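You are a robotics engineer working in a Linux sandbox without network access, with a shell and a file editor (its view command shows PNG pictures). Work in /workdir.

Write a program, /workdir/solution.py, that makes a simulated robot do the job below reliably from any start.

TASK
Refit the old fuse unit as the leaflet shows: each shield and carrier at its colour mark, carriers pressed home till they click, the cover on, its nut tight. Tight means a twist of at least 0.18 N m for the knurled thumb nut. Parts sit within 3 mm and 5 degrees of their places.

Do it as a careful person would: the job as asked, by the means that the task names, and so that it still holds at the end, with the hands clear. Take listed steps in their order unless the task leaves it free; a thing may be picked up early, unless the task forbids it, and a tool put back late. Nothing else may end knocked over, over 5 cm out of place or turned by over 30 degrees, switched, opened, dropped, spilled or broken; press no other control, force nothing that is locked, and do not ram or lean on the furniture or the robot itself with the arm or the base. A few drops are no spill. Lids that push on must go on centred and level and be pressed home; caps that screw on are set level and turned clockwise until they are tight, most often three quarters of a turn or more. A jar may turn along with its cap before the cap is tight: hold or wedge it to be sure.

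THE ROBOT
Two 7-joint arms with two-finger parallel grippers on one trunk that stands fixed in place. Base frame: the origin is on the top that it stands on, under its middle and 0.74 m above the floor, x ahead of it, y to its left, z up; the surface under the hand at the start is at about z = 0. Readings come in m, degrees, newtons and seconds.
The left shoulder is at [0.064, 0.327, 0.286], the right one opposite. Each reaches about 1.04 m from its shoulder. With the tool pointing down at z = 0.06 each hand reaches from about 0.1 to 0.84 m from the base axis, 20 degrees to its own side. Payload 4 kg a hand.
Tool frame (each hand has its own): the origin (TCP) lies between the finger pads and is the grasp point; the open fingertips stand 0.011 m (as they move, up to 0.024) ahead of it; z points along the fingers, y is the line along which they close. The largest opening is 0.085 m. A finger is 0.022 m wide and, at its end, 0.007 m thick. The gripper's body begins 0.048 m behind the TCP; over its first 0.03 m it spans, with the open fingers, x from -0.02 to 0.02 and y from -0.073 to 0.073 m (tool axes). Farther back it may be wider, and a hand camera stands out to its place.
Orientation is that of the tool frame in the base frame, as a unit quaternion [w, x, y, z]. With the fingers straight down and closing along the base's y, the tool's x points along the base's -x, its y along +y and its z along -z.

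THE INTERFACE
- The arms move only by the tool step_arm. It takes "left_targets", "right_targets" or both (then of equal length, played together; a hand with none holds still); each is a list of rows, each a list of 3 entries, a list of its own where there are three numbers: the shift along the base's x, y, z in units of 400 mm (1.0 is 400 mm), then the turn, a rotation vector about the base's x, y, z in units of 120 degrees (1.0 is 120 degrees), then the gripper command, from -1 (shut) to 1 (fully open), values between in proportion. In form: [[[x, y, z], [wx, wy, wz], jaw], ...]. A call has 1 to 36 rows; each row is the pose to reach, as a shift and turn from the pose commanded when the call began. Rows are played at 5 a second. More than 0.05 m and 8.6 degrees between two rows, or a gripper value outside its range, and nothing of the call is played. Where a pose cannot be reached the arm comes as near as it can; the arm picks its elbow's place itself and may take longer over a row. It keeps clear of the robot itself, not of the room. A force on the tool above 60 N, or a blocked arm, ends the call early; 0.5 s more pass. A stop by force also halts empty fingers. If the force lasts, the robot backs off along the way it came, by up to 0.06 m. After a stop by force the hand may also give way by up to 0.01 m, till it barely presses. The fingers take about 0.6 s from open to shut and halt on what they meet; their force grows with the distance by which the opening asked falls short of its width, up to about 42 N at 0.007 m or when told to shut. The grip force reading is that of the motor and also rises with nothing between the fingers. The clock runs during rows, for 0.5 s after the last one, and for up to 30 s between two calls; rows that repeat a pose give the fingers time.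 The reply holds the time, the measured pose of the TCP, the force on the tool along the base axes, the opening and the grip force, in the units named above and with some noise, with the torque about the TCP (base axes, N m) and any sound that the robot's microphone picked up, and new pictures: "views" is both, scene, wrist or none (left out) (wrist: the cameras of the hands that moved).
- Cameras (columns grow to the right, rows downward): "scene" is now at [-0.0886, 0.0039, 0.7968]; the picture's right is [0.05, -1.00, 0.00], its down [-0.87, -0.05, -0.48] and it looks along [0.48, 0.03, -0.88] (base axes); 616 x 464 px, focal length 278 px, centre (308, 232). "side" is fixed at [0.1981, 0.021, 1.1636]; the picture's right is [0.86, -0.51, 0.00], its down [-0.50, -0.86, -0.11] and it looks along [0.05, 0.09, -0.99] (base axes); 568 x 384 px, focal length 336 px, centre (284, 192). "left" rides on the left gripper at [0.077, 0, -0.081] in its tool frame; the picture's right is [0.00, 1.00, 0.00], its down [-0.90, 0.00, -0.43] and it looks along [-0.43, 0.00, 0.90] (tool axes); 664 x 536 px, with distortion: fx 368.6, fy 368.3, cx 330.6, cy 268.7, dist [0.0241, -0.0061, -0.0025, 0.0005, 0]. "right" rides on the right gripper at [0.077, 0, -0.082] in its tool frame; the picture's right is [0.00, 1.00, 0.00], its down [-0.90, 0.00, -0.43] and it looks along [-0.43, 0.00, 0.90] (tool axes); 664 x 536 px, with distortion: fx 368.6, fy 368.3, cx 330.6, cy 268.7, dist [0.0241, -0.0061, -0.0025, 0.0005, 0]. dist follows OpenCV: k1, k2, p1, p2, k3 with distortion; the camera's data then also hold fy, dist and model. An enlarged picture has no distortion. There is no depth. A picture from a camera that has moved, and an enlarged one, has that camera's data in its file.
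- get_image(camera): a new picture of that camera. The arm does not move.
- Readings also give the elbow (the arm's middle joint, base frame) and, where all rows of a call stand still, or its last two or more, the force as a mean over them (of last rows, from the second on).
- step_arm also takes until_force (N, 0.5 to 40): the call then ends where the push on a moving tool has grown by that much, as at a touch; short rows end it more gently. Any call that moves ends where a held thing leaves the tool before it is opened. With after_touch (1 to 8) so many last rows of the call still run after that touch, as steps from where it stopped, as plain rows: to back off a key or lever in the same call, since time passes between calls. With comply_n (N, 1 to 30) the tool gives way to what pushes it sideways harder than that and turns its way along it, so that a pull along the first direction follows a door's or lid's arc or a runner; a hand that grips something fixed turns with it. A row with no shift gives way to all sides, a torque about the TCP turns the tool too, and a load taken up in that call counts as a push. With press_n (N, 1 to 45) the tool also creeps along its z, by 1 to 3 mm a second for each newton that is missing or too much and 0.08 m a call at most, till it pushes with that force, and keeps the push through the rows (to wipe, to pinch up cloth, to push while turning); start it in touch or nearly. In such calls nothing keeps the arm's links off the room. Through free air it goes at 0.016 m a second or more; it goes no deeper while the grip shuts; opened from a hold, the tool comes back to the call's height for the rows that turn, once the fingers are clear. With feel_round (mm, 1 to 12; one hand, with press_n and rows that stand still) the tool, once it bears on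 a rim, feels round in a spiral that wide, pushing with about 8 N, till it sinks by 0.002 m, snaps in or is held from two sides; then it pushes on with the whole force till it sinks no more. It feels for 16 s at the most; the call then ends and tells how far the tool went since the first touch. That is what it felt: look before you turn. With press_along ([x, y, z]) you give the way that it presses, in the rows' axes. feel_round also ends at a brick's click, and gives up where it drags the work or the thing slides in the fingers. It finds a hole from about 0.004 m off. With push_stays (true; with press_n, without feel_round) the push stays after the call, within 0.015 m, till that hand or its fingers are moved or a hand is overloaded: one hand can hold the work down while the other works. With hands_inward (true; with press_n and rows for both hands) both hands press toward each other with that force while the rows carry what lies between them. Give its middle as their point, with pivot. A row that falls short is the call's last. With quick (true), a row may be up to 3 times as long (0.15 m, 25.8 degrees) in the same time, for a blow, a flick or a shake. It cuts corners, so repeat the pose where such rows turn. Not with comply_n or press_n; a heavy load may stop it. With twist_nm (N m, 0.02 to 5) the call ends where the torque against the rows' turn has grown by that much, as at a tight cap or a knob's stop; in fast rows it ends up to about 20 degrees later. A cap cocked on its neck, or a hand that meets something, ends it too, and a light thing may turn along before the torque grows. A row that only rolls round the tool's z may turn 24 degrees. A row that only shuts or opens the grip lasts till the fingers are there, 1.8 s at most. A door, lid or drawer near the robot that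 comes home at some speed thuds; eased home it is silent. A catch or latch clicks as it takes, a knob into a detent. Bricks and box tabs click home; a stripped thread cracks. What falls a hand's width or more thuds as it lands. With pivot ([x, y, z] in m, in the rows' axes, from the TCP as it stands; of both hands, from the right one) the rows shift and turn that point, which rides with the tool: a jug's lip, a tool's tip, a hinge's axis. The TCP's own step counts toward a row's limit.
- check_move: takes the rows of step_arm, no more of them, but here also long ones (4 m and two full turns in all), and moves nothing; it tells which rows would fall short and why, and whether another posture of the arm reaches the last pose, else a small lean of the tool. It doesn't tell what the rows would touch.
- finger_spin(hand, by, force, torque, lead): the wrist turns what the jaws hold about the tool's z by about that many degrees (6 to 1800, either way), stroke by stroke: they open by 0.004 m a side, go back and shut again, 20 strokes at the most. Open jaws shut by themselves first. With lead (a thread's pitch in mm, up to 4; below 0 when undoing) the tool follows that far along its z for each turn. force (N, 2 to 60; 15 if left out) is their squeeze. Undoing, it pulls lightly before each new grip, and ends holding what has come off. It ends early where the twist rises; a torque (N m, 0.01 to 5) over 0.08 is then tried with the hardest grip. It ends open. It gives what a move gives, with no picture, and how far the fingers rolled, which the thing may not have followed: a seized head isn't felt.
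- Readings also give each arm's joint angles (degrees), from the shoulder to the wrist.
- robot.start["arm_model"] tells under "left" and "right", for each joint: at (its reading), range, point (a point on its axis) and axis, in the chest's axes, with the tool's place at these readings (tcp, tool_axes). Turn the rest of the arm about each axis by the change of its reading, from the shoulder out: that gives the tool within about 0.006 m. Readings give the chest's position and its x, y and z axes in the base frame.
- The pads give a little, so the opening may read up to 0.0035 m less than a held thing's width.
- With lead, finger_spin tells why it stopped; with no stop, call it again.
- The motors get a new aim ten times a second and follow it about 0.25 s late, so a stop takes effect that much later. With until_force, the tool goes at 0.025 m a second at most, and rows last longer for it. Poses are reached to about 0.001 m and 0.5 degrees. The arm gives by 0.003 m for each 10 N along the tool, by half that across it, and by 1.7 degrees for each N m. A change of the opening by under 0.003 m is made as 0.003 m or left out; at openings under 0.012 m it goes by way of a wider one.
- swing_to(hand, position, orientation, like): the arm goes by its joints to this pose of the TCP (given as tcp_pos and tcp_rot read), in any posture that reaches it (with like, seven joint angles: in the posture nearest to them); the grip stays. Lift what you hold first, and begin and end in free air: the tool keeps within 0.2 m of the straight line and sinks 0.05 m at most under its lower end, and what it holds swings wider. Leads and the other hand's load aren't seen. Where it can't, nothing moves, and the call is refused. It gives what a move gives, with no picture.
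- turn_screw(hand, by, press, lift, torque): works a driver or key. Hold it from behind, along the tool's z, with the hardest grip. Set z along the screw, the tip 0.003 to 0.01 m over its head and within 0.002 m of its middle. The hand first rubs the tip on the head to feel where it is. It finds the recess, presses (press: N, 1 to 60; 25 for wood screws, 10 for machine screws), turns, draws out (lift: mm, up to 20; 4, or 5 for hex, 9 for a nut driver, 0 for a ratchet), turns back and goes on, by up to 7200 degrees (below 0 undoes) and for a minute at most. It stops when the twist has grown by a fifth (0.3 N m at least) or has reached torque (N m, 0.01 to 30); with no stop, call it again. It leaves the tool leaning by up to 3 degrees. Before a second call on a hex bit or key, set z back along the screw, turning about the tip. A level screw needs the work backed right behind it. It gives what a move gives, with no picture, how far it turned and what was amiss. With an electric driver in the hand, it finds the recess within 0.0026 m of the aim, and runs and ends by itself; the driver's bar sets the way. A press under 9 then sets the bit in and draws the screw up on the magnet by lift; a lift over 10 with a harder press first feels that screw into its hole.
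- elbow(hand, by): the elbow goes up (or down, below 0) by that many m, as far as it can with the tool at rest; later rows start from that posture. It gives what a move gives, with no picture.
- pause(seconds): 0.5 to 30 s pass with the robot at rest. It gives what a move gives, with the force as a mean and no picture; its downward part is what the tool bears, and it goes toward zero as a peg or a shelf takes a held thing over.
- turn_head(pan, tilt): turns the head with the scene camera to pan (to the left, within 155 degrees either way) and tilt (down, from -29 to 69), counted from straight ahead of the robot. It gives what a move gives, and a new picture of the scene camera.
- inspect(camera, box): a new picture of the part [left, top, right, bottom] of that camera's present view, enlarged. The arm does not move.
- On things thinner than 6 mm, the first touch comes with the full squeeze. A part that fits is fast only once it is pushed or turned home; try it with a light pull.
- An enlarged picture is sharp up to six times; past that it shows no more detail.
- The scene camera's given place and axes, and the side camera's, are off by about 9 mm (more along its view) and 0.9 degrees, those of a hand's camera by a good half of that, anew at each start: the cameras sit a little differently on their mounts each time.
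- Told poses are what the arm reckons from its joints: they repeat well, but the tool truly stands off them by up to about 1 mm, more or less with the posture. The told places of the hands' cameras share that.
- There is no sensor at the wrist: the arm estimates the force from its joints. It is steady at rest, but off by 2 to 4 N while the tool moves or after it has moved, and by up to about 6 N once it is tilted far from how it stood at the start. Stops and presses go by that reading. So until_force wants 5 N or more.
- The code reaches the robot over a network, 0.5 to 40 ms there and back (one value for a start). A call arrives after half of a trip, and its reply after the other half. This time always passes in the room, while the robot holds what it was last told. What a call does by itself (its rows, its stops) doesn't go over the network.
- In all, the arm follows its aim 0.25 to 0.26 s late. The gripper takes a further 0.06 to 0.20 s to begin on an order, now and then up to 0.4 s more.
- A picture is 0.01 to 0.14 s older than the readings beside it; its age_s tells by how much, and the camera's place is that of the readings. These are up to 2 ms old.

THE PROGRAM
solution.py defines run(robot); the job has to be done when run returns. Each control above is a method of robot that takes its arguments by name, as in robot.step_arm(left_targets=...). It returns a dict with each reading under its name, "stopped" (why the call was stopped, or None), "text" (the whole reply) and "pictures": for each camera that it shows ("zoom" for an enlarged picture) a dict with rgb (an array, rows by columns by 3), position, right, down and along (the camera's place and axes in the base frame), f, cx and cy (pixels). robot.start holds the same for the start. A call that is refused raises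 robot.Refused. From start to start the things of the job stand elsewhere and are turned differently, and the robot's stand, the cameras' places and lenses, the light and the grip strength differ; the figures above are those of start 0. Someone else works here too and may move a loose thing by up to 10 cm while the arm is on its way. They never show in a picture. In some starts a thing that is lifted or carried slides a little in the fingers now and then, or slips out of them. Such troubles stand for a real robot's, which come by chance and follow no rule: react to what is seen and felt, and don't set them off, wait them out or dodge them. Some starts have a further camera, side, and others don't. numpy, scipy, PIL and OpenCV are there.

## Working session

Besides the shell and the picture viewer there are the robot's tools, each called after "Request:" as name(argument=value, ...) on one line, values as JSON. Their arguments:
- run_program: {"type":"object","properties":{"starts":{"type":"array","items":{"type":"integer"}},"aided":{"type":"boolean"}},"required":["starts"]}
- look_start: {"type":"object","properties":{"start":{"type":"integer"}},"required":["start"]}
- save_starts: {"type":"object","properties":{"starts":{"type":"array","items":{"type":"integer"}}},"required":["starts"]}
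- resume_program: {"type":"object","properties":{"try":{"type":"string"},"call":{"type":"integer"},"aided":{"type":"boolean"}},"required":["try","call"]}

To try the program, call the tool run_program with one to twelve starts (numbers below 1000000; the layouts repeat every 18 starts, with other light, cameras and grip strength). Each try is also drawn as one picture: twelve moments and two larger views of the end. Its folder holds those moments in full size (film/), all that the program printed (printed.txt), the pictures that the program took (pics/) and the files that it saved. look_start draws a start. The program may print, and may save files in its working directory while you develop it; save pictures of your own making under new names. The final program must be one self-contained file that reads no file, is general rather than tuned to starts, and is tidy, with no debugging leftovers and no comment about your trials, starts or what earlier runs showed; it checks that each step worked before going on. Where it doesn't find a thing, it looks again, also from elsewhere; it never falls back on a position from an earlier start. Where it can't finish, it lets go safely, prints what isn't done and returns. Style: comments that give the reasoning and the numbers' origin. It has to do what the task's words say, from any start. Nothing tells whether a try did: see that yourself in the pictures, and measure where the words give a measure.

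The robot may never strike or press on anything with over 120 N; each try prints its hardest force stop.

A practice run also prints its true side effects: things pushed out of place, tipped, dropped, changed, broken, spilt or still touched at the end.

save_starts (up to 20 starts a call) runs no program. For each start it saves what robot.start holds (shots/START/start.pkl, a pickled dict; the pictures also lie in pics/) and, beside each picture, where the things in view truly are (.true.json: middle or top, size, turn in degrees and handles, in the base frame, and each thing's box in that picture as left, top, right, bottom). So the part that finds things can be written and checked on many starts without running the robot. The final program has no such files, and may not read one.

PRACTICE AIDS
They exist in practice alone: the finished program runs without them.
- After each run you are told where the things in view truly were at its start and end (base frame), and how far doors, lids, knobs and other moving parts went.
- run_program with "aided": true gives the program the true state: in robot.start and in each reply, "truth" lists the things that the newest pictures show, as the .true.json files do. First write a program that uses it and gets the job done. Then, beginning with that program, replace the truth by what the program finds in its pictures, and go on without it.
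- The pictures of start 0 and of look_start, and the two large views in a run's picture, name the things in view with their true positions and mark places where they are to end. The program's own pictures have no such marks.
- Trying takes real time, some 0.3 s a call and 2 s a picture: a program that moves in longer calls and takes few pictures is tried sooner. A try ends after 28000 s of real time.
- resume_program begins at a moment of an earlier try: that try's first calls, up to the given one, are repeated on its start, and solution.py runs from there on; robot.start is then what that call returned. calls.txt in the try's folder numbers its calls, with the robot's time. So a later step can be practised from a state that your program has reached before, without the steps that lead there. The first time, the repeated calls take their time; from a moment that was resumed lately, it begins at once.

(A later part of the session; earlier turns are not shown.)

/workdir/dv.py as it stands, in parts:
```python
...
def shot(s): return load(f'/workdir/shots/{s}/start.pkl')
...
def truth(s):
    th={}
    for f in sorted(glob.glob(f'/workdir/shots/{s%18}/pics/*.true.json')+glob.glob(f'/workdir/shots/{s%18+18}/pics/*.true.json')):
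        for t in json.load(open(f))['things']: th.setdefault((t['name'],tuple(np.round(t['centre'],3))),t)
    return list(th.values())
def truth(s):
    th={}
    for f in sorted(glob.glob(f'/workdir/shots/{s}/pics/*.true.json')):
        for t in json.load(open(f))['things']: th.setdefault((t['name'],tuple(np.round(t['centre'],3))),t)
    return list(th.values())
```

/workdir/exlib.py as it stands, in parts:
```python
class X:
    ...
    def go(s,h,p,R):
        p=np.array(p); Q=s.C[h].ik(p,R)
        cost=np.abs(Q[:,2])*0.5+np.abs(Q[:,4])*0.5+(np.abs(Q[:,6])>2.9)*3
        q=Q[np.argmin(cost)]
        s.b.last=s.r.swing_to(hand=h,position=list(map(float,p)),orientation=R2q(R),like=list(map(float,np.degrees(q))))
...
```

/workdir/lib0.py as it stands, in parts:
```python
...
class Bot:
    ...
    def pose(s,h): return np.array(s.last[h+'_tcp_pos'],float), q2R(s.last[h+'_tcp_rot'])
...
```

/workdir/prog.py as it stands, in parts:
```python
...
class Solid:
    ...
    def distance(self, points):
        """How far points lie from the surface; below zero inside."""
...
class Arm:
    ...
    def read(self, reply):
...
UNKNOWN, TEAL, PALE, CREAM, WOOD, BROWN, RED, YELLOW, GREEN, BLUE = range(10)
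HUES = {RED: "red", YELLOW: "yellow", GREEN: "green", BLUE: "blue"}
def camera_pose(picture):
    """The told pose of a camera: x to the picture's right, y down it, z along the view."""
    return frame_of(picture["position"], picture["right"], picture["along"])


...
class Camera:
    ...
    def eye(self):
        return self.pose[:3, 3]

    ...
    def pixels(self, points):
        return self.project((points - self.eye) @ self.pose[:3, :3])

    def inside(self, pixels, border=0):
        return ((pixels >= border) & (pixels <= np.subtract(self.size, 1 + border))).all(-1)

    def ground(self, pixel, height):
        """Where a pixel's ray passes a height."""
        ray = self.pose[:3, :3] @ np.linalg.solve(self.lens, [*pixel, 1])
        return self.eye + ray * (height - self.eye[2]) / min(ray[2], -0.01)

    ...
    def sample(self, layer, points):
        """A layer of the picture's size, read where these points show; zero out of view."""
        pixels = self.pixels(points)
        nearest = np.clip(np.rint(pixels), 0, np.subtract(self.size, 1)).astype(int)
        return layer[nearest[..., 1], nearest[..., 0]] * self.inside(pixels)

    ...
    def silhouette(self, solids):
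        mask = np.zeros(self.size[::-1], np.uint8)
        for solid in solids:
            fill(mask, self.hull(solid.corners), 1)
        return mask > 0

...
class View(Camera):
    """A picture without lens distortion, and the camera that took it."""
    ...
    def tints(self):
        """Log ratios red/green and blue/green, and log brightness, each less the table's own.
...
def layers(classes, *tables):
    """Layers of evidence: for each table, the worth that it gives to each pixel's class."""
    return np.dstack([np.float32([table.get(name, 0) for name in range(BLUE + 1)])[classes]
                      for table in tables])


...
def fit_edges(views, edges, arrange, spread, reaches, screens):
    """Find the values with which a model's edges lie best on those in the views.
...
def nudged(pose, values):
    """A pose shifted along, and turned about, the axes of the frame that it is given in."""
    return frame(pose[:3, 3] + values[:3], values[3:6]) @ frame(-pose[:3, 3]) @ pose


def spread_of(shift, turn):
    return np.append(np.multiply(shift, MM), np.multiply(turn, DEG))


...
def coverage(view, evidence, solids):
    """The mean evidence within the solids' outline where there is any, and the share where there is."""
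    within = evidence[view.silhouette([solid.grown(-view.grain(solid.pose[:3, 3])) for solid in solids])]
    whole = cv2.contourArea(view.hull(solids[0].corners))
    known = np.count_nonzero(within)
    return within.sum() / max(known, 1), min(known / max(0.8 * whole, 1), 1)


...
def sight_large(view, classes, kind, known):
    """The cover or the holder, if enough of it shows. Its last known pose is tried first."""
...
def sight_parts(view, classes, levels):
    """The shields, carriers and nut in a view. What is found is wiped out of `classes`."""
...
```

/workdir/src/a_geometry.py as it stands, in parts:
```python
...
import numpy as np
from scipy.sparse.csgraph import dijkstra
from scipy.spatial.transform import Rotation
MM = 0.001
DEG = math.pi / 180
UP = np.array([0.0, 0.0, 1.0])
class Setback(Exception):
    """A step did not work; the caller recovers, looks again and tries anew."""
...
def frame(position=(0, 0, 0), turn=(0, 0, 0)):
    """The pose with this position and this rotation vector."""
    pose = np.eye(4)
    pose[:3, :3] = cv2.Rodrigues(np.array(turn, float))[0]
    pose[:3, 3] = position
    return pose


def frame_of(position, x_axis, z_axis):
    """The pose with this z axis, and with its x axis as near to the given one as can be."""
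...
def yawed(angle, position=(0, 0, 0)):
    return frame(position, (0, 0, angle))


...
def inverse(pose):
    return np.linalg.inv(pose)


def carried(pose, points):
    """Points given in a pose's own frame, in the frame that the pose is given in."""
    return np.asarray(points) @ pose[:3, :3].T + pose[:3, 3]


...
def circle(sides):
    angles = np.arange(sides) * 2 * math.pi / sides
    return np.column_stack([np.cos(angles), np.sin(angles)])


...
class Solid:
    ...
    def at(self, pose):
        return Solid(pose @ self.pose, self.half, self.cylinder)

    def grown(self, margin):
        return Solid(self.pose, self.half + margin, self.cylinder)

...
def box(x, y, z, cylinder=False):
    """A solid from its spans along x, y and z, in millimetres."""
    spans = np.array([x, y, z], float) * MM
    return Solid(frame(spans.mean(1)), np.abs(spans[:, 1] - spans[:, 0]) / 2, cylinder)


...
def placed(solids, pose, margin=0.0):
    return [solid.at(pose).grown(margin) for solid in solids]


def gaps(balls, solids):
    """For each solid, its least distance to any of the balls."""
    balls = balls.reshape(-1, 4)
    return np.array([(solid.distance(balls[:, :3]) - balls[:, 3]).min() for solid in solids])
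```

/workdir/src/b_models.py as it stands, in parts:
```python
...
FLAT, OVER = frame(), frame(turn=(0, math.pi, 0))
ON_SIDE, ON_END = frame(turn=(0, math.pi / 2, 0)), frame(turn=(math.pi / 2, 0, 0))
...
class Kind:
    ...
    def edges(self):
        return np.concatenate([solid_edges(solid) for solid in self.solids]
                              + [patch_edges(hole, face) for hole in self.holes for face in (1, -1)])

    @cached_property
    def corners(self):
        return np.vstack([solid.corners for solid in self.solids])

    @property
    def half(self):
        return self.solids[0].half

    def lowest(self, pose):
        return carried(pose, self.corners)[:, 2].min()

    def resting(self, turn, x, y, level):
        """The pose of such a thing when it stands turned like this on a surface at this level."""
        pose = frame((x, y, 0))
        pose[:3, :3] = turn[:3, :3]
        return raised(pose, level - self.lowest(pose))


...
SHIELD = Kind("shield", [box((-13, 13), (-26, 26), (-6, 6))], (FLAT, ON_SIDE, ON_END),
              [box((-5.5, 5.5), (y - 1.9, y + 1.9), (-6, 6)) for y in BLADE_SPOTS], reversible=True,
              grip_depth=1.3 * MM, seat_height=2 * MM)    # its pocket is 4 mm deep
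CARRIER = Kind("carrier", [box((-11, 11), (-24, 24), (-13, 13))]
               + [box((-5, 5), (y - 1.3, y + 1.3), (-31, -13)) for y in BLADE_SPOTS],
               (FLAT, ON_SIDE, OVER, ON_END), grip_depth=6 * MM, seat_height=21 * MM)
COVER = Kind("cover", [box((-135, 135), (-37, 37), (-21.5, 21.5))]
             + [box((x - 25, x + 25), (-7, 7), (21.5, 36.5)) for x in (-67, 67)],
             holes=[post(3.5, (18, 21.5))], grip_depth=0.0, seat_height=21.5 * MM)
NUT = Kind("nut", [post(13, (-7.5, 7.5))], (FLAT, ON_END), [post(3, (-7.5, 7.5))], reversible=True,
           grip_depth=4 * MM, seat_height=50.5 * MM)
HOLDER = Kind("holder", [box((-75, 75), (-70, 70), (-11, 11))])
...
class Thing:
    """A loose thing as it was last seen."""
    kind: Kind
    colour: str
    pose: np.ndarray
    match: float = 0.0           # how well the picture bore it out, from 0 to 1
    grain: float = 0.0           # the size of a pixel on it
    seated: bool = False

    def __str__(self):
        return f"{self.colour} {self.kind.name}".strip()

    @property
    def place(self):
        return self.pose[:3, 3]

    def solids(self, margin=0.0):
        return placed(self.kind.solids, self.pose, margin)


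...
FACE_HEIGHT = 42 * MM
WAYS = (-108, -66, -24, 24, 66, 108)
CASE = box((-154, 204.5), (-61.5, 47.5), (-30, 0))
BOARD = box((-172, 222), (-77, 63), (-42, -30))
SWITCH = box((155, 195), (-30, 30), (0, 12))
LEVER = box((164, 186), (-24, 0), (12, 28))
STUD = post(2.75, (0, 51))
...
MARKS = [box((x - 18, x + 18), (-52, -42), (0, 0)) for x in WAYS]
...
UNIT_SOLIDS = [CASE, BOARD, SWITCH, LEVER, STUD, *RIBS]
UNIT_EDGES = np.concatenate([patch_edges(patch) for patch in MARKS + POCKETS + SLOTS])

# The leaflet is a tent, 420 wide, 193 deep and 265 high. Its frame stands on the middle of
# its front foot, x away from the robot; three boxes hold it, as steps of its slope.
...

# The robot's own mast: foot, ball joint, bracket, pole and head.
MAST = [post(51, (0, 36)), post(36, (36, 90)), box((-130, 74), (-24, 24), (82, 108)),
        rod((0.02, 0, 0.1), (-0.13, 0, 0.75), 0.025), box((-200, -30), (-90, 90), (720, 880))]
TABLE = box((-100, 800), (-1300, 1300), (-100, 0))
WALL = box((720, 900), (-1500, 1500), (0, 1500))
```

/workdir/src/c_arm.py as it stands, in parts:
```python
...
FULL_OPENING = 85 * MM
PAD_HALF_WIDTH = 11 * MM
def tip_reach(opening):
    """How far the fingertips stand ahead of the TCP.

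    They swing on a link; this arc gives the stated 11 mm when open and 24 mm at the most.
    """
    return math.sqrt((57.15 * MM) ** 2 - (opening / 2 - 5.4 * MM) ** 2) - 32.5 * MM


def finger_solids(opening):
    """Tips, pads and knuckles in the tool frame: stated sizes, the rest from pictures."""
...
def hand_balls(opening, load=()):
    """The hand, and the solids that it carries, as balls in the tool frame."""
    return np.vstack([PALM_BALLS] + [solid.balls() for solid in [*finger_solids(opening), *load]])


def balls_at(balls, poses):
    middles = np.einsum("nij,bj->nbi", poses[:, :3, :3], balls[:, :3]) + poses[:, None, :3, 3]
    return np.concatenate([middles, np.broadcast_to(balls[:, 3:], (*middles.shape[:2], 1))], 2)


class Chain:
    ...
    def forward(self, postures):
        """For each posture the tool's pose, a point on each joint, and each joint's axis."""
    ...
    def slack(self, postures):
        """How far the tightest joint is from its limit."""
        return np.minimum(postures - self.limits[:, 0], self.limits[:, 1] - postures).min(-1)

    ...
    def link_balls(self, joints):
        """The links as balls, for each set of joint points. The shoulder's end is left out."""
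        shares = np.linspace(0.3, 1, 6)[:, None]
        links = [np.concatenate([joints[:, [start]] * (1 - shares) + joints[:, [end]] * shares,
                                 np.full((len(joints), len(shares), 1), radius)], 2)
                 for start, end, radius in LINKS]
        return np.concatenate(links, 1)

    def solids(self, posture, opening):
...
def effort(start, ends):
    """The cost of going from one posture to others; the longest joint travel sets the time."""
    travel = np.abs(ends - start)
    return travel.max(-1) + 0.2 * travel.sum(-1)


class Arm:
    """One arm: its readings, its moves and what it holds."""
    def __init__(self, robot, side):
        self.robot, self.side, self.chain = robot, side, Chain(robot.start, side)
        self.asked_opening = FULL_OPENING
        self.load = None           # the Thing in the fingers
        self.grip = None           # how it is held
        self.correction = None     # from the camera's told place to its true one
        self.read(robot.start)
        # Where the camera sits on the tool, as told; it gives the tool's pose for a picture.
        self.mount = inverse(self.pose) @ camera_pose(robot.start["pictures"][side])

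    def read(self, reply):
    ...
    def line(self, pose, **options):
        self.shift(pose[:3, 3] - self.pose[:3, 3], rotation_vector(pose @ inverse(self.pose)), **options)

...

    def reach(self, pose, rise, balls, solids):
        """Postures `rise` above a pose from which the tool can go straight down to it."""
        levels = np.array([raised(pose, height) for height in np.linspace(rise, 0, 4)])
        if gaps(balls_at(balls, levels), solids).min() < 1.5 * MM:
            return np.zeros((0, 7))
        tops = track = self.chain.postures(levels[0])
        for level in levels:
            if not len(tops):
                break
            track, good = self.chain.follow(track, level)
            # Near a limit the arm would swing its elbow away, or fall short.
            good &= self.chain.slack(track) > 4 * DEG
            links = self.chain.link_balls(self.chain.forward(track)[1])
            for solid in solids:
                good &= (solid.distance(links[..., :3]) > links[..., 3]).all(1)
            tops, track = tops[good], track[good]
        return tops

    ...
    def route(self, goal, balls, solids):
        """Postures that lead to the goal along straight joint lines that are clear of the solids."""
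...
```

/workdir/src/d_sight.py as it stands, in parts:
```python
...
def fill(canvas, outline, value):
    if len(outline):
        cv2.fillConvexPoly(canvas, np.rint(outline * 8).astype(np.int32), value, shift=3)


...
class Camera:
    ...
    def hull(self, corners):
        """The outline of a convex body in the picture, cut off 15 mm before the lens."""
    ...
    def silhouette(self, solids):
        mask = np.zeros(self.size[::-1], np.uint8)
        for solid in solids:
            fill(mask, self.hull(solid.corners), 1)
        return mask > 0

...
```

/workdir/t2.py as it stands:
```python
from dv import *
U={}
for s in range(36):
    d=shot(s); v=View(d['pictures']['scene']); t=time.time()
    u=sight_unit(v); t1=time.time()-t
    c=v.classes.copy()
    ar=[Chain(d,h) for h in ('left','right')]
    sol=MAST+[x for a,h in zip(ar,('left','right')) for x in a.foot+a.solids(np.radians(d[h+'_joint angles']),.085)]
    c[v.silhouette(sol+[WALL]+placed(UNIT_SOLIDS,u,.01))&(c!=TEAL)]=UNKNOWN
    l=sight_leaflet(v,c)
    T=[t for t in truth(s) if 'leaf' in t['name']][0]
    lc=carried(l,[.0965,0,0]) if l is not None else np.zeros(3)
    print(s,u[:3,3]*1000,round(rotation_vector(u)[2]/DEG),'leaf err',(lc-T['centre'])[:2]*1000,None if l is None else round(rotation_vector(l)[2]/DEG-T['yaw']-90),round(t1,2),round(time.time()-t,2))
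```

```bash
cd /workdir && python3 - <<'E'
s=open('src/d_sight.py').read()
s=s.replace('''        mask = np.zeros(self.size[::-1], np.uint8)
        for solid in solids:
            fill(mask, self.hull(solid.corners), 1)
''','''        """The pixels that the solids cover; the camera's own housing is left out."""
        mask = np.zeros(self.size[::-1], np.uint8)
        for solid in solids:
            if solid.distance(self.eye) > 0:
                fill(mask, self.hull(solid.corners), 1)
''')
open('src/d_sight.py','w').write(s)
E
python3 t2.py | sed 's/.*leaf err//' | tr '\n' ';'
```

```text
 [19.03  8.24] -2 0.75 0.8; [4.26 6.27] 0 0.77 0.81; [ -5.37 -13.35] 1 0.77 0.82; [-1.5 -9. ] 1 0.75 0.8; [ 6.56 13.43] 0 0.74 0.79; [11.44 -8.37] -1 0.77 0.82; [14.5  2. ] 1 0.76 0.81; [-1.5 11. ] 0 0.78 0.83; [ 6.44 11.63] 0 0.77 0.82; [11.03 26.76] 1 0.77 0.82; [4.97 1.09] 1 0.77 0.82; [21.97 -2.09] -2 0.76 0.81; [18.56 -9.57] 0 0.75 0.8; [-16.74  11.27] 0 0.76 0.8; [8.03 4.76] -1 0.75 0.8; [19.39 -9.94] 0 0.74 0.79; [7.5 4. ] 0 0.76 0.8; [ 9.5 -2. ] 0 0.75 0.8; [19.56 -3.43] 0 0.76 0.81; [16.26  6.27] 0 0.78 0.83; [14.63 -1.35] 1 0.76 0.81; [ 2.5 11. ] 1 0.74 0.78; [-17.03  -9.91] -2 0.75 0.8; [11.44 -4.37] -1 0.75 0.8; [  2.5 -18. ] 1 0.75 0.8; [ 6.5 -5. ] 0 0.75 0.8; [ 22.5 -13. ] 2 0.76 0.81; [-0.97 -1.24] 1 0.76 0.8; [4.97 5.09] 1 0.74 0.78; [14.26 -2.73] 0 0.73 0.77; [ 14.56 -13.57] 0 0.74 0.79; [-4.74 15.27] 0 0.73 0.77; [ -3.97 -15.24] -1 0.73 0.77; [22.39  2.06] 0 0.74 0.79; [-8.5 12. ] 0 0.75 0.79; [13.5  2. ] 0 0.76 0.81;
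```

```bash
cd /workdir && python3 - <<'E'
s=open('src/b_models.py').read()
i=s.index('# The leaflet is a tent'); j=s.index("# The robot's own mast")
s=s[:i]+'''# The leaflet is a tent of two sheets, 420 wide, 193 deep and 265 high. Its frame stands on
# the middle of its front foot, x away from the robot.
LEAFLET_HALF_WIDTH = 210
LEAFLET_SOLIDS = [box((-2, 2), (-LEAFLET_HALF_WIDTH, LEAFLET_HALF_WIDTH), (0, math.hypot(run, 265)))
                  .at(frame((foot * MM, 0, 0), (0, math.atan2(run, 265), 0)))
                  for foot, run in ((0, 125), (193, -68))]

'''+s[j:]
open('src/b_models.py','w').write(s)
s=open('src/c_arm.py').read()
s=s.replace('''            good &= self.chain.slack(track) > 4 * DEG
''','''            good &= (self.chain.slack(track) > 4 * DEG) & (np.abs(track - tops).max(1) < 35 * DEG)
''')
s=s.replace('''        self.mount = inverse(self.pose) @ camera_pose(robot.start["pictures"][side])
''','''        picture = robot.start["pictures"][side]
        self.mount = inverse(self.pose) @ camera_pose(picture)
        self.camera = View(picture)
''')
s=s.replace('''    def reach(self, pose''','''    def look(self):
        """A new view from the hand's camera, which also tells where the tool now stands."""
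        view = View(self.robot.get_image(camera=self.side)["pictures"][self.side], self.correction)
        self.pose = view.told @ inverse(self.mount)
        return view

    def hand_solids(self):
        """The fingers and their load, where they are now."""
        load = placed(self.load.kind.solids, self.grip.pose) if self.load else []
        return placed(finger_solids(self.opening) + load, self.pose)

    def balls(self):
        return hand_balls(self.opening, placed(self.load.kind.solids, self.grip.pose) if self.load else ())

    def reach(self, pose''')
open('src/c_arm.py','w').write(s)
E
cat > src/f_bench.py <<'E'


# ---------------------------------------------------------------------------- the workplace

CELL = 10 * MM
# Tints of the six colour marks, as View.tints gives them.
MARK_TINTS = {"white": (0.26, 0, 0.45), "grey": (0.24, 0.08, -0.1), "red": (1.4, -0.1, -1.1),
              "green": (-0.5, -0.5, -0.15), "blue": (-0.8, 0.65, -0.5), "yellow": (0.42, -1.2, 0.25)}


class Bench:
    """All that has been seen of the table, and of the things on it."""

    def __init__(self, arms):
        self.arms = arms
        self.unit = self.leaflet = None
        self.things = []
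        # A grid over the table: which cells belong to it, and which were seen to be bare.
        x, y = np.meshgrid(np.arange(-0.1, 0.76, CELL), np.arange(-1.1, 1.1, CELL), indexing="ij")
        self.cells = np.dstack([x, y, np.zeros_like(x)])
        self.table = np.ones(x.shape, bool)
        self.bare = np.zeros(x.shape, bool)

    def known(self, kind, colour=""):
        """The best sighting of a thing, or None."""
        return max((thing for thing in self.things if (thing.kind, thing.colour) == (kind, colour)),
                   key=lambda thing: (thing.seated, thing.match), default=None)

    def forget(self, thing):
        self.things = [other for other in self.things if other is not thing]

    def shift(self, change):
        """Move all that is known, once the true place of the unit shows that it was seen amiss."""
        self.unit, self.leaflet = change @ self.unit, change @ self.leaflet
        self.cells = carried(change, self.cells)
        for thing in self.things:
            thing.pose = change @ thing.pose

    def fixtures(self):
        """The mast, the arms' feet, the unit and the leaflet, each with a margin for its place."""
        solids = placed(MAST + [solid for arm in self.arms for solid in arm.chain.foot], frame(), 4 * MM)
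        if self.leaflet is None:
            # Before the first look: nothing is taller than the stud, but for the leaflet at the back.
            return solids + [box((0, 720), (-900, 900), (0, 110)), box((390, 720), (-900, 900), (0, 270))]
        return solids + placed(UNIT_SOLIDS, self.unit) + placed(LEAFLET_SOLIDS, self.leaflet, 15 * MM)

    def obstacles(self, arm, others, but=None):
        """What an arm must keep clear of, with the other arm in the posture `others`."""
        other, = (each for each in self.arms if each is not arm)
        things = [solid for thing in self.things if thing is not but
                  for solid in thing.solids(0 if thing.seated else 1 * MM)]
        return ([TABLE, WALL] + self.fixtures() + things
                + placed(other.chain.solids(others, FULL_OPENING), frame(), 25 * MM))

    def footprint(self, solids):
        """The cells under the solids."""
        mask = np.zeros(self.bare.shape, np.uint8)
        origin = self.cells[0, 0]
        axes = np.array([self.cells[0, 1] - origin, self.cells[1, 0] - origin]) / CELL ** 2
        for solid in solids:
            fill(mask, cv2.convexHull(np.float32((solid.corners - origin) @ axes.T))[:, 0], 1)
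        return mask > 0

    def standing(self):
        """The cells on which something is known to stand."""
        low = [solid for solid in self.fixtures() if solid.corners[:, 2].min() < 0.05]
        return self.footprint(low + [solid for thing in self.things for solid in thing.solids()])

    def free_spots(self, room):
        """Places with so much bare table all round."""
        free = cv2.distanceTransform((self.bare & ~self.standing()).astype(np.uint8), cv2.DIST_L2, 5)
        return self.cells[::3, ::3][free[::3, ::3] * CELL > room]

    def outline_table(self, view):
        """Take the table's extent from a view of all of it: the hull of its larger teal patches."""
        teal = cv2.morphologyEx(view.sample(view.classes == TEAL, self.cells).astype(np.uint8),
                                cv2.MORPH_OPEN, np.ones((7, 7), np.uint8))
        if teal.any():
            fill(teal, cv2.convexHull(cv2.findNonZero(teal))[:, 0], 1)
            self.table = teal > 0

    def cleaned(self, view):
        """The view's colour classes without what could be mistaken for a loose thing."""
        classes = view.classes.copy()
        on_table = np.zeros(classes.shape, np.uint8)
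        fill(on_table, view.hull(self.cells[cv2.convexHull(cv2.findNonZero(
            self.table.astype(np.uint8)))[:, 0].T[::-1].tolist().__class__(*[None]) if False else
            tuple(cv2.convexHull(cv2.findNonZero(self.table.astype(np.uint8)))[:, 0].T[::-1])]), 1)
        robot = placed(MAST, frame(), 8 * MM) + [solid for arm in self.arms for solid in
                                                 arm.chain.foot + arm.chain.solids(arm.posture, arm.opening)]
        leaflet = [] if self.leaflet is None else placed(LEAFLET_SOLIDS, self.leaflet, 6 * MM)
        classes[(view.silhouette(robot + leaflet) | (on_table == 0)) & (classes != TEAL)] = UNKNOWN
        classes[view.silhouette(placed([CASE, BOARD], self.unit, 6 * MM)) & np.isin(classes, (WOOD, BROWN))] = CREAM
        hidden = placed([SWITCH, LEVER, STUD, *MARKS], self.unit, 2 * MM)
        hidden += [solid for thing in self.things if thing.seated for solid in thing.solids(2 * MM)]
        hidden += [solid.grown(1.5 * MM) for arm in self.arms for solid in arm.hand_solids()]
        classes[view.silhouette(hidden)] = UNKNOWN
        return classes

    def levels(self, view, kind, rest, pixel):
        """The levels on which a part that shows at this pixel may stand."""
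        upright = kind is CARRIER and rest is FLAT
        # Besides on a top: a shield in a pocket; blades in the slots of a shield or of the holder.
        in_unit = [-4] if kind is SHIELD and rest is FLAT else [-10, -4, 8] if upright else [8]
        supports = [(CASE.at(self.unit), [0, *in_unit])]
        supports += [(thing.solids()[0], [-18, 0] if upright and thing.kind is HOLDER else [0])
                     for thing in self.things if thing.kind in (HOLDER, COVER)]
        levels, on_table = [], True
        for solid, offsets in supports:
            top = solid.corners[:, 2].max()
            beyond = solid.grown(UP).distance(view.ground(pixel, top + 10 * MM))
            if beyond < 8 * MM:
                levels += [top + offset * MM for offset in offsets]
            on_table &= beyond > -22 * MM
        return levels + [0] * bool(on_table)

    def study(self, view):
        """Bring the list of things up to date with a view. Gives the things found in it."""
        classes = self.cleaned(view)
        self.bare |= view.sample(classes == TEAL, self.cells) & self.table
        evidence = classes.copy()
        large = [sight_large(view, classes, kind, self.known(kind)) for kind in (HOLDER, COVER)
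                 if not (self.known(kind) and self.known(kind).seated)]
        found = self.merge(view, evidence, [thing for thing in large if thing], (HOLDER, COVER))
        if self.known(COVER):
            # The cover's sheen is pale, and would pass for a grey part.
            classes[view.silhouette(self.known(COVER).solids(3 * MM)) & np.isin(classes, (PALE, CREAM))] = WOOD
        small = sight_parts(view, classes, lambda *where: self.levels(view, *where))
        return found + self.merge(view, evidence, small, (SHIELD, CARRIER, NUT))

    def merge(self, view, classes, found, kinds):
        """Weigh new sightings against old ones of these kinds; drop what is seen to be gone."""
        fresh = list(found)
        for old in [thing for thing in self.things if thing.kind in kinds and not thing.seated]:
            own = hue_of(old)
            table = {**dict.fromkeys((TEAL, WOOD, CREAM), -1), own: 1, **({CREAM: 0} if own == PALE else {})}
            filled, shown = coverage(view, layers(classes, table)[..., 0], old.solids()[:1])
            rivals = [new for new in fresh if hue_of(new) == own and (
                old.kind in (HOLDER, COVER) or np.linalg.norm(new.place - old.place) < 20 * MM)]
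            if shown > 0.4 and filled < 0.2 or any(new.trust > 0.7 * old.trust for new in rivals):
                self.forget(old)
            else:
                fresh = [new for new in fresh if new not in rivals]
        self.things += fresh
        return found

    def screens(self):
        """What may hide the unit's edges or a part's."""
        return (placed([STUD, SWITCH, LEVER], self.unit, 1 * MM)
                + [solid.grown(1.5 * MM) for arm in self.arms for solid in arm.hand_solids()])

    def unit_screens(self):
        return self.screens() + [solid for thing in self.things for solid in thing.solids(1 * MM)]

    def measure_unit(self, view):
        """The unit's pose as this view has it, which takes in the small errors of the arm's posture."""
        screens = self.unit_screens()
        values, share = fit_edges([view], UNIT_EDGES, lambda values: [nudged(self.unit, values)],
                                  spread_of((1.5, 1.5, 0.7), (0.15, 0.15, 0.3)), (6, 4, 3), lambda *_: screens)
        if share < 0.4:
            raise Setback("the unit cannot be made out")
        return nudged(self.unit, values)

    def read_marks(self, views):
        """The colours of the six ways: the one-to-one match with the marks' tints."""
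        costs = np.zeros((len(MARKS), len(MARK_TINTS)))
        for view, (row, mark) in itertools.product(views, enumerate(MARKS)):
            inner = mark.at(self.unit).grown(np.array([-3, -2.5, 0]) * MM)
            if view.inside(view.pixels(inner.corners)).all():
                tint = np.median(view.tints[view.silhouette([inner])], 0)
                costs[row] += np.linalg.norm(np.array(list(MARK_TINTS.values())) - tint, axis=1)
        return [list(MARK_TINTS)[column] for column in linear_sum_assignment(costs)[1]]


def hue_of(thing):
    """The colour class of a thing's body."""
    by_kind = {HOLDER: WOOD, COVER: BROWN, NUT: YELLOW}
    return by_kind.get(thing.kind) or {name: hue for hue, name in HUES.items()}.get(thing.colour, PALE)
E
python3 - <<'E'
s=open('/workdir/src/f_bench.py').read()
i=s.index("        fill(on_table, view.hull(self.cells[cv2.convexHull"); j=s.index("        robot = placed(MAST, frame(), 8 * MM)")
s=s[:i]+'''        columns, rows = cv2.convexHull(cv2.findNonZero(self.table.astype(np.uint8)))[:, 0].T
        fill(on_table, view.hull(self.cells[rows, columns]), 1)
'''+s[j:]
open('/workdir/src/f_bench.py','w').write(s)
s=open('/workdir/src/a_geometry.py').read()
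s=s.replace("from scipy.sparse.csgraph","from scipy.optimize import linear_sum_assignment\nfrom scipy.sparse.csgraph")
open('/workdir/src/a_geometry.py','w').write(s)
s=open('/workdir/src/b_models.py').read()
s=s.replace('''    def solids(self, margin=0.0):''','''    @property
    def trust(self):
        return self.match / math.sqrt(self.grain)

    def solids(self, margin=0.0):''').replace("grain: float = 0.0 ","grain: float = MM  ")
open('/workdir/src/b_models.py','w').write(s)
E
cat > src/g_plan.py <<'E'


# ---------------------------------------------------------------------------- planning

RISE = 80 * MM       # the hand comes down to a part or a seat, and leaves it, over this height
HALF_TURN = yawed(math.pi)


@dataclass(eq=False)
class Grip:
    """A way to hold a part."""
    pose: np.ndarray     # of the part, in the tool frame
    width: float         # between the pads
    cost: float = 0.0
    standard: bool = False    # from straight above and by its ends, as it is fitted


@dataclass(eq=False)
class Move:
    """A part's way from where it lies to a seat or to a free spot."""
    arm: Arm
    grip: Grip
    opening: float       # of the fingers as they come down
    pick: np.ndarray     # the posture over the part
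    goal: np.ndarray     # the part's pose when it is let go
    drop: np.ndarray     # the posture over the goal
    final: bool          # the goal is its seat


def turns_left(kind, pose):
    """How many quarter turns a part needs to stand upright."""
    up = pose[2, 2]
    return 0 if up > 0.7 or (kind.reversible and up < -0.7) else 2 if up < -0.7 else 1


def squared(pose):
    """The pose with the axis that is nearest to upright made truly so."""
    nearest = np.argmax(np.abs(pose[2, :3]))
    axis = pose[:3, nearest] * np.sign(pose[2, nearest])
    turn = Rotation.align_vectors(UP, axis)[0].as_rotvec()
    return nudged(pose, np.append(np.zeros(3), turn))


def grips_of(thing):
    """Ways to hold a part as it lies: by two opposite upright faces, the hand leaning sideways."""
    kind = thing.kind
    vertical = np.argmax(np.abs(thing.pose[2, :3]))
    up = np.eye(3)[vertical] * np.sign(thing.pose[2, vertical])
    closings = [np.eye(3)[axis] for axis in range(3) if axis != vertical and kind.half[axis] < 38 * MM]
    if kind is NUT:
        # On its rim the nut is taken by its faces; lying flat, across any diameter.
        closings = [UP] if vertical != 2 else [np.append(way, 0) for way in circle(12)[:6]]
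        up = up if vertical == 2 else thing.pose[2, :3]
    floor = (kind.corners @ up).min()
    for closing, lean in itertools.product(closings, range(-70, 71, 10)):
        side, angle = np.cross(up, closing) * (1 if lean >= 0 else -1), abs(lean) * DEG
        width = 2 * (kind.half[0] if kind is NUT and vertical == 2 else np.abs(closing) @ kind.half)
        by_ends = kind is NUT or closing[1] == 1
        # The pad's lowest corner stays 3.5 mm over the ground. As the hand leans, that corner
        # moves in under the part's middle, so that the pad keeps covering the face.
        depth = min(-floor - 3.5 * MM, kind.grip_depth + 8 * MM * math.sin(2 * angle))
        corner = -depth * up - PAD_HALF_WIDTH * math.cos(2 * angle) * side
        approach = side * math.sin(angle) - up * math.cos(angle)
        across = side * math.cos(angle) + up * math.sin(angle)
        tcp = corner + PAD_HALF_WIDTH * across - tip_reach(width) * approach
        for camera_side in (across, -across):
            yield Grip(inverse(frame_of(tcp, camera_side, approach)), width, abs(lean) / 30 + (not by_ends),
                       standard=lean == 0 and by_ends and turns_left(kind, thing.pose) == 0)


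class Planner:
    """Chooses the arm, the grip and the postures for a part's next move."""

    def __init__(self, bench):
        self.bench = bench
        # An idle arm waits out at its own side, where it hides least from the head camera.
        self.parked = {}
        for arm in bench.arms:
            outward = np.sign(arm.chain.shoulder[1])
            postures = arm.chain.postures(frame_of((0.07, outward * 0.7, 0.34), (0, outward, 0), -UP))
            self.parked[arm] = postures[np.argmin(np.abs(postures).sum(1))]

    def other(self, arm):
        return next(each for each in self.bench.arms if each is not arm)

    def obstacles(self, arm, but=None):
        return self.bench.obstacles(arm, self.parked[self.other(arm)], but)

    def delay(self, arm, postures):
        """The effort to bring an arm to postures, with that of parking the other arm first."""
        other = self.other(arm)
        return effort(arm.posture, postures) + effort(other.posture, self.parked[other])

    def picks(self, arm, thing, grip):
        """The widest opening with which the fingers get round a part, and the postures over it."""
        tool = thing.pose @ inverse(grip.pose)
        solids = self.obstacles(arm, but=thing)
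        if gaps(balls_at(hand_balls(grip.width), tool[None]), solids).min() > 1.5 * MM:
            for spare in (22 * MM, 14 * MM, 8 * MM):
                opening = min(grip.width + spare, FULL_OPENING)
                postures = arm.reach(tool, RISE, hand_balls(opening), solids + thing.solids())
                if len(postures):
                    return opening, postures
        return 0, []

    def drops(self, arm, thing, grip, goal, final):
        """The postures from which a held part can be lowered to a goal and let go."""
        # The fingertips go right down to the unit's face, so the unit itself doesn't count there.
        solids = [solid for solid in self.obstacles(arm, but=thing)
                  if not (final and solid.corners[:, 2].max() < FACE_HEIGHT + 10 * MM)]
        return arm.reach(goal @ inverse(grip.pose), RISE, hand_balls(min(grip.width + 8 * MM, FULL_OPENING)), solids)

    def cheapest(self, arm, picks, drops):
        costs = self.delay(arm, picks)[:, None] + effort(picks[:, None], drops[None])
        pick, drop = np.unravel_index(np.argmin(costs), costs.shape)
        return costs.min(), picks[pick], drops[drop]

    def direct(self, thing, seat, ignoring=None):
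        """The cheapest move straight to the seat, or None."""
        moves = []
        # A part fits either way round and a reversible one either way up; the nut, at any turn.
        seat = seat @ OVER if thing.pose[2, 2] < 0 else seat
        for arm, grip in itertools.product(self.bench.arms, grips_of(thing)):
            opening, picks = self.picks(arm, thing, grip) if grip.standard else (0, [])
            for goal in (seat, seat @ HALF_TURN) if len(picks) else ():
                drops = self.drops(arm, ignoring or thing, grip, goal, True)
                if len(drops):
                    cost, pick, drop = self.cheapest(arm, picks, drops)
                    moves.append((cost - 20 * opening, Move(arm, grip, opening, pick, goal, drop, True)))
        return min(moves, key=lambda move: move[0])[1] if moves else None

    def stances(self, thing, grip):
        """How a held part can be stood down: as it is, or a quarter turn about the closing line."""
        tool = squared(thing.pose) @ inverse(grip.pose)
        for quarter in (-1, 0, 1):
            turned = tool @ frame(turn=(0, quarter * math.pi / 2, 0))
            lean = math.acos(np.clip(-turned[2, 2], -1, 1))
            if lean < 71 * DEG:
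                yield turns_left(thing.kind, turned @ grip.pose), lean, turned @ grip.pose

    def spot_for(self, arm, thing, grip, stance, picks, seat):
        """A free spot for a part so turned, from which it can go on; with the two postures."""
        spots = self.bench.free_spots(np.linalg.norm(thing.kind.half[:2]) + 28 * MM)
        # A tool that points down reaches the table from 0.25 to 0.7 m off the arm's foot.
        middles = [np.abs(np.linalg.norm((spots - each.chain.shoulder)[:, :2], axis=1) - 0.45)
                   for each in (arm, self.other(arm))]
        spots = spots[(middles[0] < 0.25) & (np.minimum(*middles) < 0.17)]
        detours = np.linalg.norm(spots - thing.place, axis=1) + np.linalg.norm(spots - seat[:3, 3], axis=1)
        for spot in spots[np.argsort(detours)][:24]:
            options = []
            for yaw in range(0, 360, 30):
                goal = thing.kind.resting(yawed(yaw * DEG) @ stance, *spot[:2], 0)
                drops = self.drops(arm, thing, grip, goal, False)
                if len(drops):
                    options.append((*self.cheapest(arm, picks, drops), goal))
            for _, pick, drop, goal in sorted(options, key=lambda option: option[0])[:2]:
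                if turns_left(thing.kind, goal) or self.leads_on(thing, goal, seat):
                    return pick, goal, drop
        return None

    def leads_on(self, thing, pose, seat):
        """Whether the part could go straight to its seat if it stood in this pose."""
        present, thing.pose = thing.pose, pose
        try:
            return self.direct(thing, seat) is not None
        finally:
            thing.pose = present

    def staging(self, thing, seat):
        """A move to a free spot that leaves the part as nearly upright as can be."""
        options = [(left, grip.cost + lean / (90 * DEG) + np.linalg.norm(thing.place - arm.pose[:3, 3]),
                    arm, grip, stance)
                   for grip in grips_of(thing) for left, lean, stance in self.stances(thing, grip)
                   for arm in self.bench.arms if left <= turns_left(thing.kind, thing.pose)]
        failures = 0
        for _, _, arm, grip, stance in sorted(options, key=lambda option: option[:2]):
            opening, picks = self.picks(arm, thing, grip)
            found = len(picks) and self.spot_for(arm, thing, grip, stance, picks, seat)
            if found:
                return Move(arm, grip, opening, *found, False)
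            failures += bool(len(picks))
            if failures > 8:
                break
        return None

    def next_move(self, thing, seat):
        move = self.direct(thing, seat) or self.staging(thing, seat)
        if move is None:
            raise Setback(f"no way to take the {thing}")
        return move

    def viewpoint(self, arm, target, distance, yaw, lean=0.0):
        """Postures in which the hand's camera sees a target from so far, above the fingers.

        Yaw is the camera's side of the hand. The target shows 14 degrees off the tool's axis,
        in the middle of the part of the picture that the fingers leave free.
        """
        tool = frame_of(target, (math.cos(yaw), math.sin(yaw), 0), -UP) @ frame(turn=(0, lean, 0))
        ahead = arm.mount[:3, 3] + distance * np.array([-math.sin(14 * DEG), 0, math.cos(14 * DEG)])
        return arm.reach(tool @ frame(-ahead), 0, arm.balls(), placed(self.obstacles(arm), frame(), 10 * MM))
E
cat > t3.py <<'E'
from dv import *
class R:
    Refused=KeyError
UY={0:.0755,1:.1755,2:-.1245,3:.0755,4:.1755,5:-.2245,6:-.0245,7:-.1245,8:.1755,9:.2755,10:-.1245,11:-.2245,12:-.1245,13:-.1245,14:.1755,15:-.2245,16:-.0245,17:.0755}
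def setup(s):
    r=R(); r.start=shot(s); arms=[Arm(r,h) for h in ('left','right')]; b=Bench(arms)
    b.unit=yawed(-90*DEG,(.2955,UY[s%18],.042)); T=truth(s if s%18!=7 else 25)
    b.table=(b.cells[...,0]>-.08)&(b.cells[...,0]<.72)&(np.abs(b.cells[...,1]-UY[s%18])<.75); b.bare=b.table.copy()
    for t in T:
        n=t['name']; y=t['yaw']*DEG
        if 'leaf' in n: b.leaflet=yawed(y+90*DEG,(*t['centre'][:2],0))@frame((-.0965,0,0)); continue
        k={'fuse shield':SHIELD,'fuse carrier':CARRIER,'fuse cover':COVER,'carrier holder':HOLDER}.get(n,NUT)
        P=yawed(y,t['centre'])
        if k is CARRIER: P=(P@ON_SIDE if t['tilt']>45 else P)@frame((0,0,.009))
        if k is COVER: P[2,3]=.0215
        b.things.append(Thing(k,'',P,1))
    return b,Planner(b)
if __name__=='__main__':
  for s in map(int,sys.argv[1:]):
    b,p=setup(s); out=[]
    for a in b.arms: a.posture=p.parked[a]; a.pose=a.chain.forward(a.posture)[0][0]
    for k in (SHIELD,CARRIER,COVER,NUT):
        for i,t in enumerate([t for t in b.things if t.kind is k]):
            seat=b.unit@frame((WAYS[i]*MM if k in (SHIELD,CARRIER) else 0,0,k.seat_height)); o=k.name[:2]+':'
            for n in range(4):
                t0=time.time()
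                try: m=p.next_move(t,seat)
                except Setback as e: o+=' FAIL%s'%t.place[:2]; break
                a=m.arm; tool=t.pose@inverse(m.grip.pose); lean=round(math.acos(min(1,-tool[2,2]))/DEG)
                ot=p.other(a); ot.posture=p.parked[ot]; ot.pose=ot.chain.forward(ot.posture)[0][0]
                try:
                    r1=a.route(m.pick,hand_balls(.085),p.obstacles(a)); e=effort(a.posture,m.pick)+effort(m.pick,m.drop); a.posture=m.pick
                    r2=a.route(m.drop,hand_balls(m.grip.width,placed(k.solids,m.grip.pose)),p.obstacles(a,t))
                except Setback as e: o+=' NOROUTE'; r1=r2=[];e=0
                a.posture=m.drop; a.pose=a.chain.forward(a.posture)[0][0]
                o+=a.side[0].upper()+('' if m.final else f'(lean{lean} w{m.grip.width*1000:.0f} to{m.goal[0,3]:.2f},{m.goal[1,3]:.2f})')+('' if len(r1)==len(r2)==1 else f'[via{len(r1)}{len(r2)}]')+(f'<o{(m.opening-m.grip.width)*1000:.0f}>' if m.opening-m.grip.width<.02 and k is not COVER else '')+(f'{{{time.time()-t0:.0f}s}}' if time.time()-t0>2.5 else '')
                t.pose=m.goal
                if m.final: t.seated=True; break
            out.append(o)
    print(s,' '.join(out),flush=True)
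E
(timeout 550 python3 t3.py 0 1 2 3 4 5 6 7 8 > v/p1.txt 2>&1 & sleep 1; timeout 550 python3 t3.py 9 10 11 12 13 14 15 16 17 > v/p2.txt 2>&1; wait); cat v/p1.txt v/p2.txt
```

```text
0 sh: FAIL[0.14 0.27] sh: FAIL[0.33 0.44] sh: FAIL[0.22 0.32] sh: FAIL[0.37 0.3 ] sh: FAIL[0.19 0.5 ] sh: FAIL[0.29 0.31] ca: FAIL[ 0.42 -0.27] ca: FAIL[ 0.1  -0.04] ca: FAIL[ 0.42 -0.32] ca: FAIL[ 0.34 -0.27] ca: FAIL[ 0.14 -0.2 ] ca: FAIL[ 0.42 -0.21] co: FAIL[0.51 0.41] nu: FAIL[ 0.2  -0.42]
1 sh: FAIL[0.16 0.3 ] sh: FAIL[0.39 0.63] sh: FAIL[0.17 0.4 ] sh: FAIL[0.35 0.4 ] sh: FAIL[0.18 0.54] sh: FAIL[0.26 0.5 ] ca: FAIL[ 0.35 -0.16] ca: FAIL[0.15 0.04] ca: FAIL[ 0.35 -0.21] ca: FAIL[ 0.14 -0.16] ca: FAIL[ 0.29 -0.31] ca: FAIL[ 0.41 -0.11] co: FAIL[0.54 0.39] nu: FAIL[ 0.04 -0.2 ]
2 sh: FAIL[0.15 0.01] sh: FAIL[0.32 0.27] sh: FAIL[0.2  0.11] sh: FAIL[0.3 0.1] sh: FAIL[0.24 0.3 ] sh: FAIL[0.26 0.2 ] ca: FAIL[ 0.35 -0.46] ca: FAIL[ 0.15 -0.27] ca: FAIL[ 0.25 -0.56] ca: FAIL[ 0.05 -0.47] ca: FAIL[ 0.26 -0.51] ca: FAIL[ 0.33 -0.37] co: FAIL[0.46 0.14] nu: FAIL[ 0.31 -0.66]
3 sh: FAIL[0.08 0.23] sh: FAIL[0.35 0.42] sh: FAIL[0.23 0.33] sh: FAIL[0.43 0.15] sh: FAIL[0.16 0.38] sh: FAIL[0.32 0.35] ca: FAIL[ 0.42 -0.23] ca: FAIL[ 0.21 -0.27] ca: FAIL[ 0.43 -0.28] ca: FAIL[ 0.34 -0.25] ca: FAIL[ 0.18 -0.41] ca: FAIL[ 0.4  -0.18] co: FAIL[0.48 0.35] nu: FAIL[ 0.3  -0.44]
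4 sh: FAIL[0.2  0.41] sh: FAIL[0.35 0.53] sh: FAIL[0.14 0.41] sh: FAIL[0.31 0.41] sh: FAIL[0.26 0.59] sh: FAIL[0.28 0.48] ca: FAIL[ 0.37 -0.18] ca: FAIL[ 0.16 -0.03] ca: FAIL[ 0.4  -0.23] ca: FAIL[ 0.13 -0.12] ca: FAIL[ 0.32 -0.26] ca: FAIL[ 0.4  -0.06] co: FAIL[0.56 0.49] nu: FAIL[ 0.09 -0.19]
5 sh: FAIL[ 0.13 -0.03] sh: FAIL[0.25 0.09] sh: FAIL[0.2 0. ] sh: FAIL[0.35 0.  ] sh: FAIL[0.08 0.09] sh: FAIL[0.32 0.11] ca: FAIL[ 0.48 -0.55] ca: FAIL[ 0.07 -0.48] ca: FAIL[ 0.46 -0.66] ca: FAIL[ 0.26 -0.56] ca: FAIL[ 0.26 -0.61] ca: FAIL[ 0.36 -0.46] co: FAIL[0.44 0.07] nu: FAIL[ 0.23 -0.76]
6 sh: FAIL[0.09 0.01] sh: FAIL[0.23 0.38] sh: FAIL[0.13 0.15] sh: FAIL[0.26 0.2 ] sh: FAIL[0.01 0.2 ] sh: FAIL[0.28 0.27] ca: FAIL[ 0.42 -0.4 ] ca: FAIL[ 0.08 -0.16] ca: FAIL[ 0.41 -0.45] ca: FAIL[ 0.18 -0.32] ca: FAIL[ 0.43 -0.35] co: FAIL[0.42 0.23] nu: FAIL[ 0.14 -0.59]
7 sh: FAIL[0.12 0.08] sh: FAIL[0.36 0.34] sh: FAIL[0.26 0.19] sh: FAIL[0.23 0.13] sh: FAIL[0.34 0.24] sh: FAIL[0.39 0.11] ca: FAIL[ 0.36 -0.46] ca: FAIL[ 0.23 -0.38] ca: FAIL[ 0.32 -0.59] ca: FAIL[ 0.14 -0.42] ca: FAIL[ 0.21 -0.61] ca: FAIL[ 0.36 -0.41] co: FAIL[0.55 0.19] nu: FAIL[ 0.27 -0.68]
8 sh: FAIL[0.2  0.42] sh: FAIL[0.33 0.59] sh: FAIL[0.07 0.52] sh: FAIL[0.36 0.4 ] sh: FAIL[0.34 0.5 ] ca: FAIL[ 0.35 -0.15] ca: FAIL[ 0.15 -0.02] ca: FAIL[ 0.47 -0.15] ca: FAIL[ 0.27 -0.15] ca: FAIL[ 0.31 -0.28] ca: FAIL[ 0.35 -0.1 ] co: FAIL[0.46 0.49] nu: FAIL[ 0.2  -0.33]
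9 sh: FAIL[0.16 0.33] sh: FAIL[0.34 0.65] sh: FAIL[0.07 0.48] sh: FAIL[0.24 0.52] sh: FAIL[0.11 0.56] sh: FAIL[0.34 0.52] ca: FAIL[ 0.36 -0.07] ca: FAIL[ 0.27 -0.06] ca: FAIL[ 0.39 -0.12] ca: FAIL[ 0.1  -0.01] ca: FAIL[ 0.12 -0.12] ca: FAIL[ 0.34 -0.02] co: FAIL[0.53 0.6 ] nu: FAIL[ 0.27 -0.23]
10 sh: FAIL[0.09 0.05] sh: FAIL[0.35 0.19] sh: FAIL[0.15 0.16] sh: FAIL[0.35 0.12] sh: FAIL[0.32 0.31] sh: FAIL[0.27 0.16] ca: FAIL[ 0.35 -0.46] ca: FAIL[ 0.26 -0.36] ca: FAIL[ 0.45 -0.52] ca: FAIL[ 0.16 -0.41] ca: FAIL[ 0.26 -0.51] ca: FAIL[ 0.44 -0.4 ] co: FAIL[0.5 0.2] nu: FAIL[ 0.19 -0.54]
11 sh: FAIL[ 0.08 -0.11] sh: FAIL[0.3  0.16] sh: FAIL[0.18 0.06] sh: FAIL[ 0.32 -0.01] sh: FAIL[0.13 0.17] sh: FAIL[0.27 0.08] ca: FAIL[ 0.49 -0.49] ca: FAIL[ 0.25 -0.53] ca: FAIL[ 0.32 -0.64] ca: FAIL[ 0.24 -0.58] ca: FAIL[ 0.24 -0.63] ca: FAIL[ 0.41 -0.54] co: FAIL[0.43 0.06] nu: FAIL[ 0.12 -0.62]
12 sh: FAIL[ 0.13 -0.01] sh: FAIL[0.39 0.13] sh: FAIL[0.12 0.09] sh: FAIL[0.23 0.1 ] sh: FAIL[0.09 0.18] sh: FAIL[0.26 0.22] ca: FAIL[ 0.35 -0.46] ca: FAIL[ 0.19 -0.37] ca: FAIL[ 0.47 -0.51] ca: FAIL[ 0.26 -0.46] ca: FAIL[ 0.26 -0.51] ca: FAIL[ 0.41 -0.33] co: FAIL[0.52 0.15] nu: FAIL[ 0.22 -0.58]
13 sh: FAIL[ 0.16 -0.03] sh: FAIL[0.35 0.36] sh: FAIL[0.07 0.1 ] sh: FAIL[0.21 0.11] sh: FAIL[0.29 0.32] sh: FAIL[0.28 0.22] ca: FAIL[ 0.35 -0.46] ca: FAIL[ 0.16 -0.33] ca: FAIL[ 0.35 -0.51] ca: FAIL[ 0.11 -0.44] ca: FAIL[ 0.13 -0.52] ca: FAIL[ 0.35 -0.41] co: FAIL[0.42 0.15] nu: FAIL[ 0.24 -0.62]
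14 sh: FAIL[0.16 0.33] sh: FAIL[0.36 0.58] sh: FAIL[0.2  0.45] sh: FAIL[0.3  0.39] sh: FAIL[0.26 0.57] sh: FAIL[0.37 0.49] ca: FAIL[ 0.39 -0.14] ca: FAIL[ 0.15 -0.  ] ca: FAIL[ 0.4  -0.19] ca: FAIL[ 0.06 -0.12] ca: FAIL[ 0.09 -0.21] ca: FAIL[ 0.38 -0.08] co: FAIL[0.51 0.49] nu: FAIL[ 0.25 -0.32]
15 sh: FAIL[ 0.15 -0.15] sh: FAIL[0.33 0.15] sh: FAIL[ 0.16 -0.05] sh: FAIL[0.26 0.03] sh: FAIL[0.23 0.1 ] sh: FAIL[0.32 0.06] ca: FAIL[ 0.35 -0.56] ca: FAIL[ 0.23 -0.5 ] ca: FAIL[ 0.46 -0.63] ca: FAIL[ 0.12 -0.58] ca: FAIL[ 0.32 -0.67] ca: FAIL[ 0.35 -0.51] co: FAIL[0.5  0.09] nu: FAIL[ 0.37 -0.76]
16 sh: FAIL[0.12 0.17] sh: FAIL[0.25 0.44] sh: FAIL[0.05 0.25] sh: FAIL[0.37 0.17] sh: FAIL[0.15 0.36] sh: FAIL[0.23 0.21] ca: FAIL[ 0.41 -0.32] ca: FAIL[ 0.16 -0.25] ca: FAIL[ 0.42 -0.4 ] ca: FAIL[ 0.26 -0.36] ca: FAIL[ 0.26 -0.41] ca: FAIL[ 0.4  -0.13] co: FAIL[0.49 0.27] nu: FAIL[ 0.28 -0.51]
17 sh: FAIL[0.12 0.19] sh: FAIL[0.23 0.51] sh: FAIL[0.16 0.26] sh: FAIL[0.31 0.3 ] sh: FAIL[0.3  0.44] sh: FAIL[0.38 0.4 ] ca: FAIL[ 0.41 -0.23] ca: FAIL[ 0.21 -0.19] ca: FAIL[ 0.43 -0.36] ca: FAIL[ 0.19 -0.24] ca: FAIL[ 0.28 -0.41] ca: FAIL[ 0.36 -0.16] co: FAIL[0.55 0.28] nu: FAIL[ 0.34 -0.47]
```

```bash
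cd /workdir && python3 - <<'E'
s=open('src/c_arm.py').read()
s=s.replace('''        """The links as balls, for each set of joint points. The shoulder's end is left out."""
        shares = np.linspace(0.3, 1, 6)[:, None]
''','''        """The links as balls, for each set of joint points, from the middle of the upper arm on."""
        shares = np.linspace(1 / 6, 1, 6)[:, None]
''').replace("        return np.concatenate(links, 1)\n","        return np.concatenate(links, 1)[:, 2:]\n")
open('src/c_arm.py','w').write(s)
E
timeout 550 python3 t3.py 0
```

```text
0 sh:L(lean40 w52 to0.14,0.13)[via21]<o14> NOROUTER[via00]{8s} sh:L(lean0 w26 to0.32,0.52)L sh: NOROUTER[via00]{5s} sh:R sh:L(lean10 w52 to0.14,0.13) NOROUTER[via00]{8s} sh:R ca: NOROUTER[via00]{10s} ca: NOROUTEL(lean20 w48 to0.14,0.04)[via00]{10s}L(lean0 w48 to0.14,-0.05)[via21]{5s}L(lean0 w48 to0.14,0.04)L(lean0 w48 to0.14,-0.05) ca:R[via12] ca:R ca:R(lean40 w48 to0.08,-0.11)[via22]{4s} NOROUTEL[via00]{8s} ca:L co: NOROUTEL[via00]{8s} nu:R(lean20 w26 to0.23,-0.20){3s}L[via21]
```

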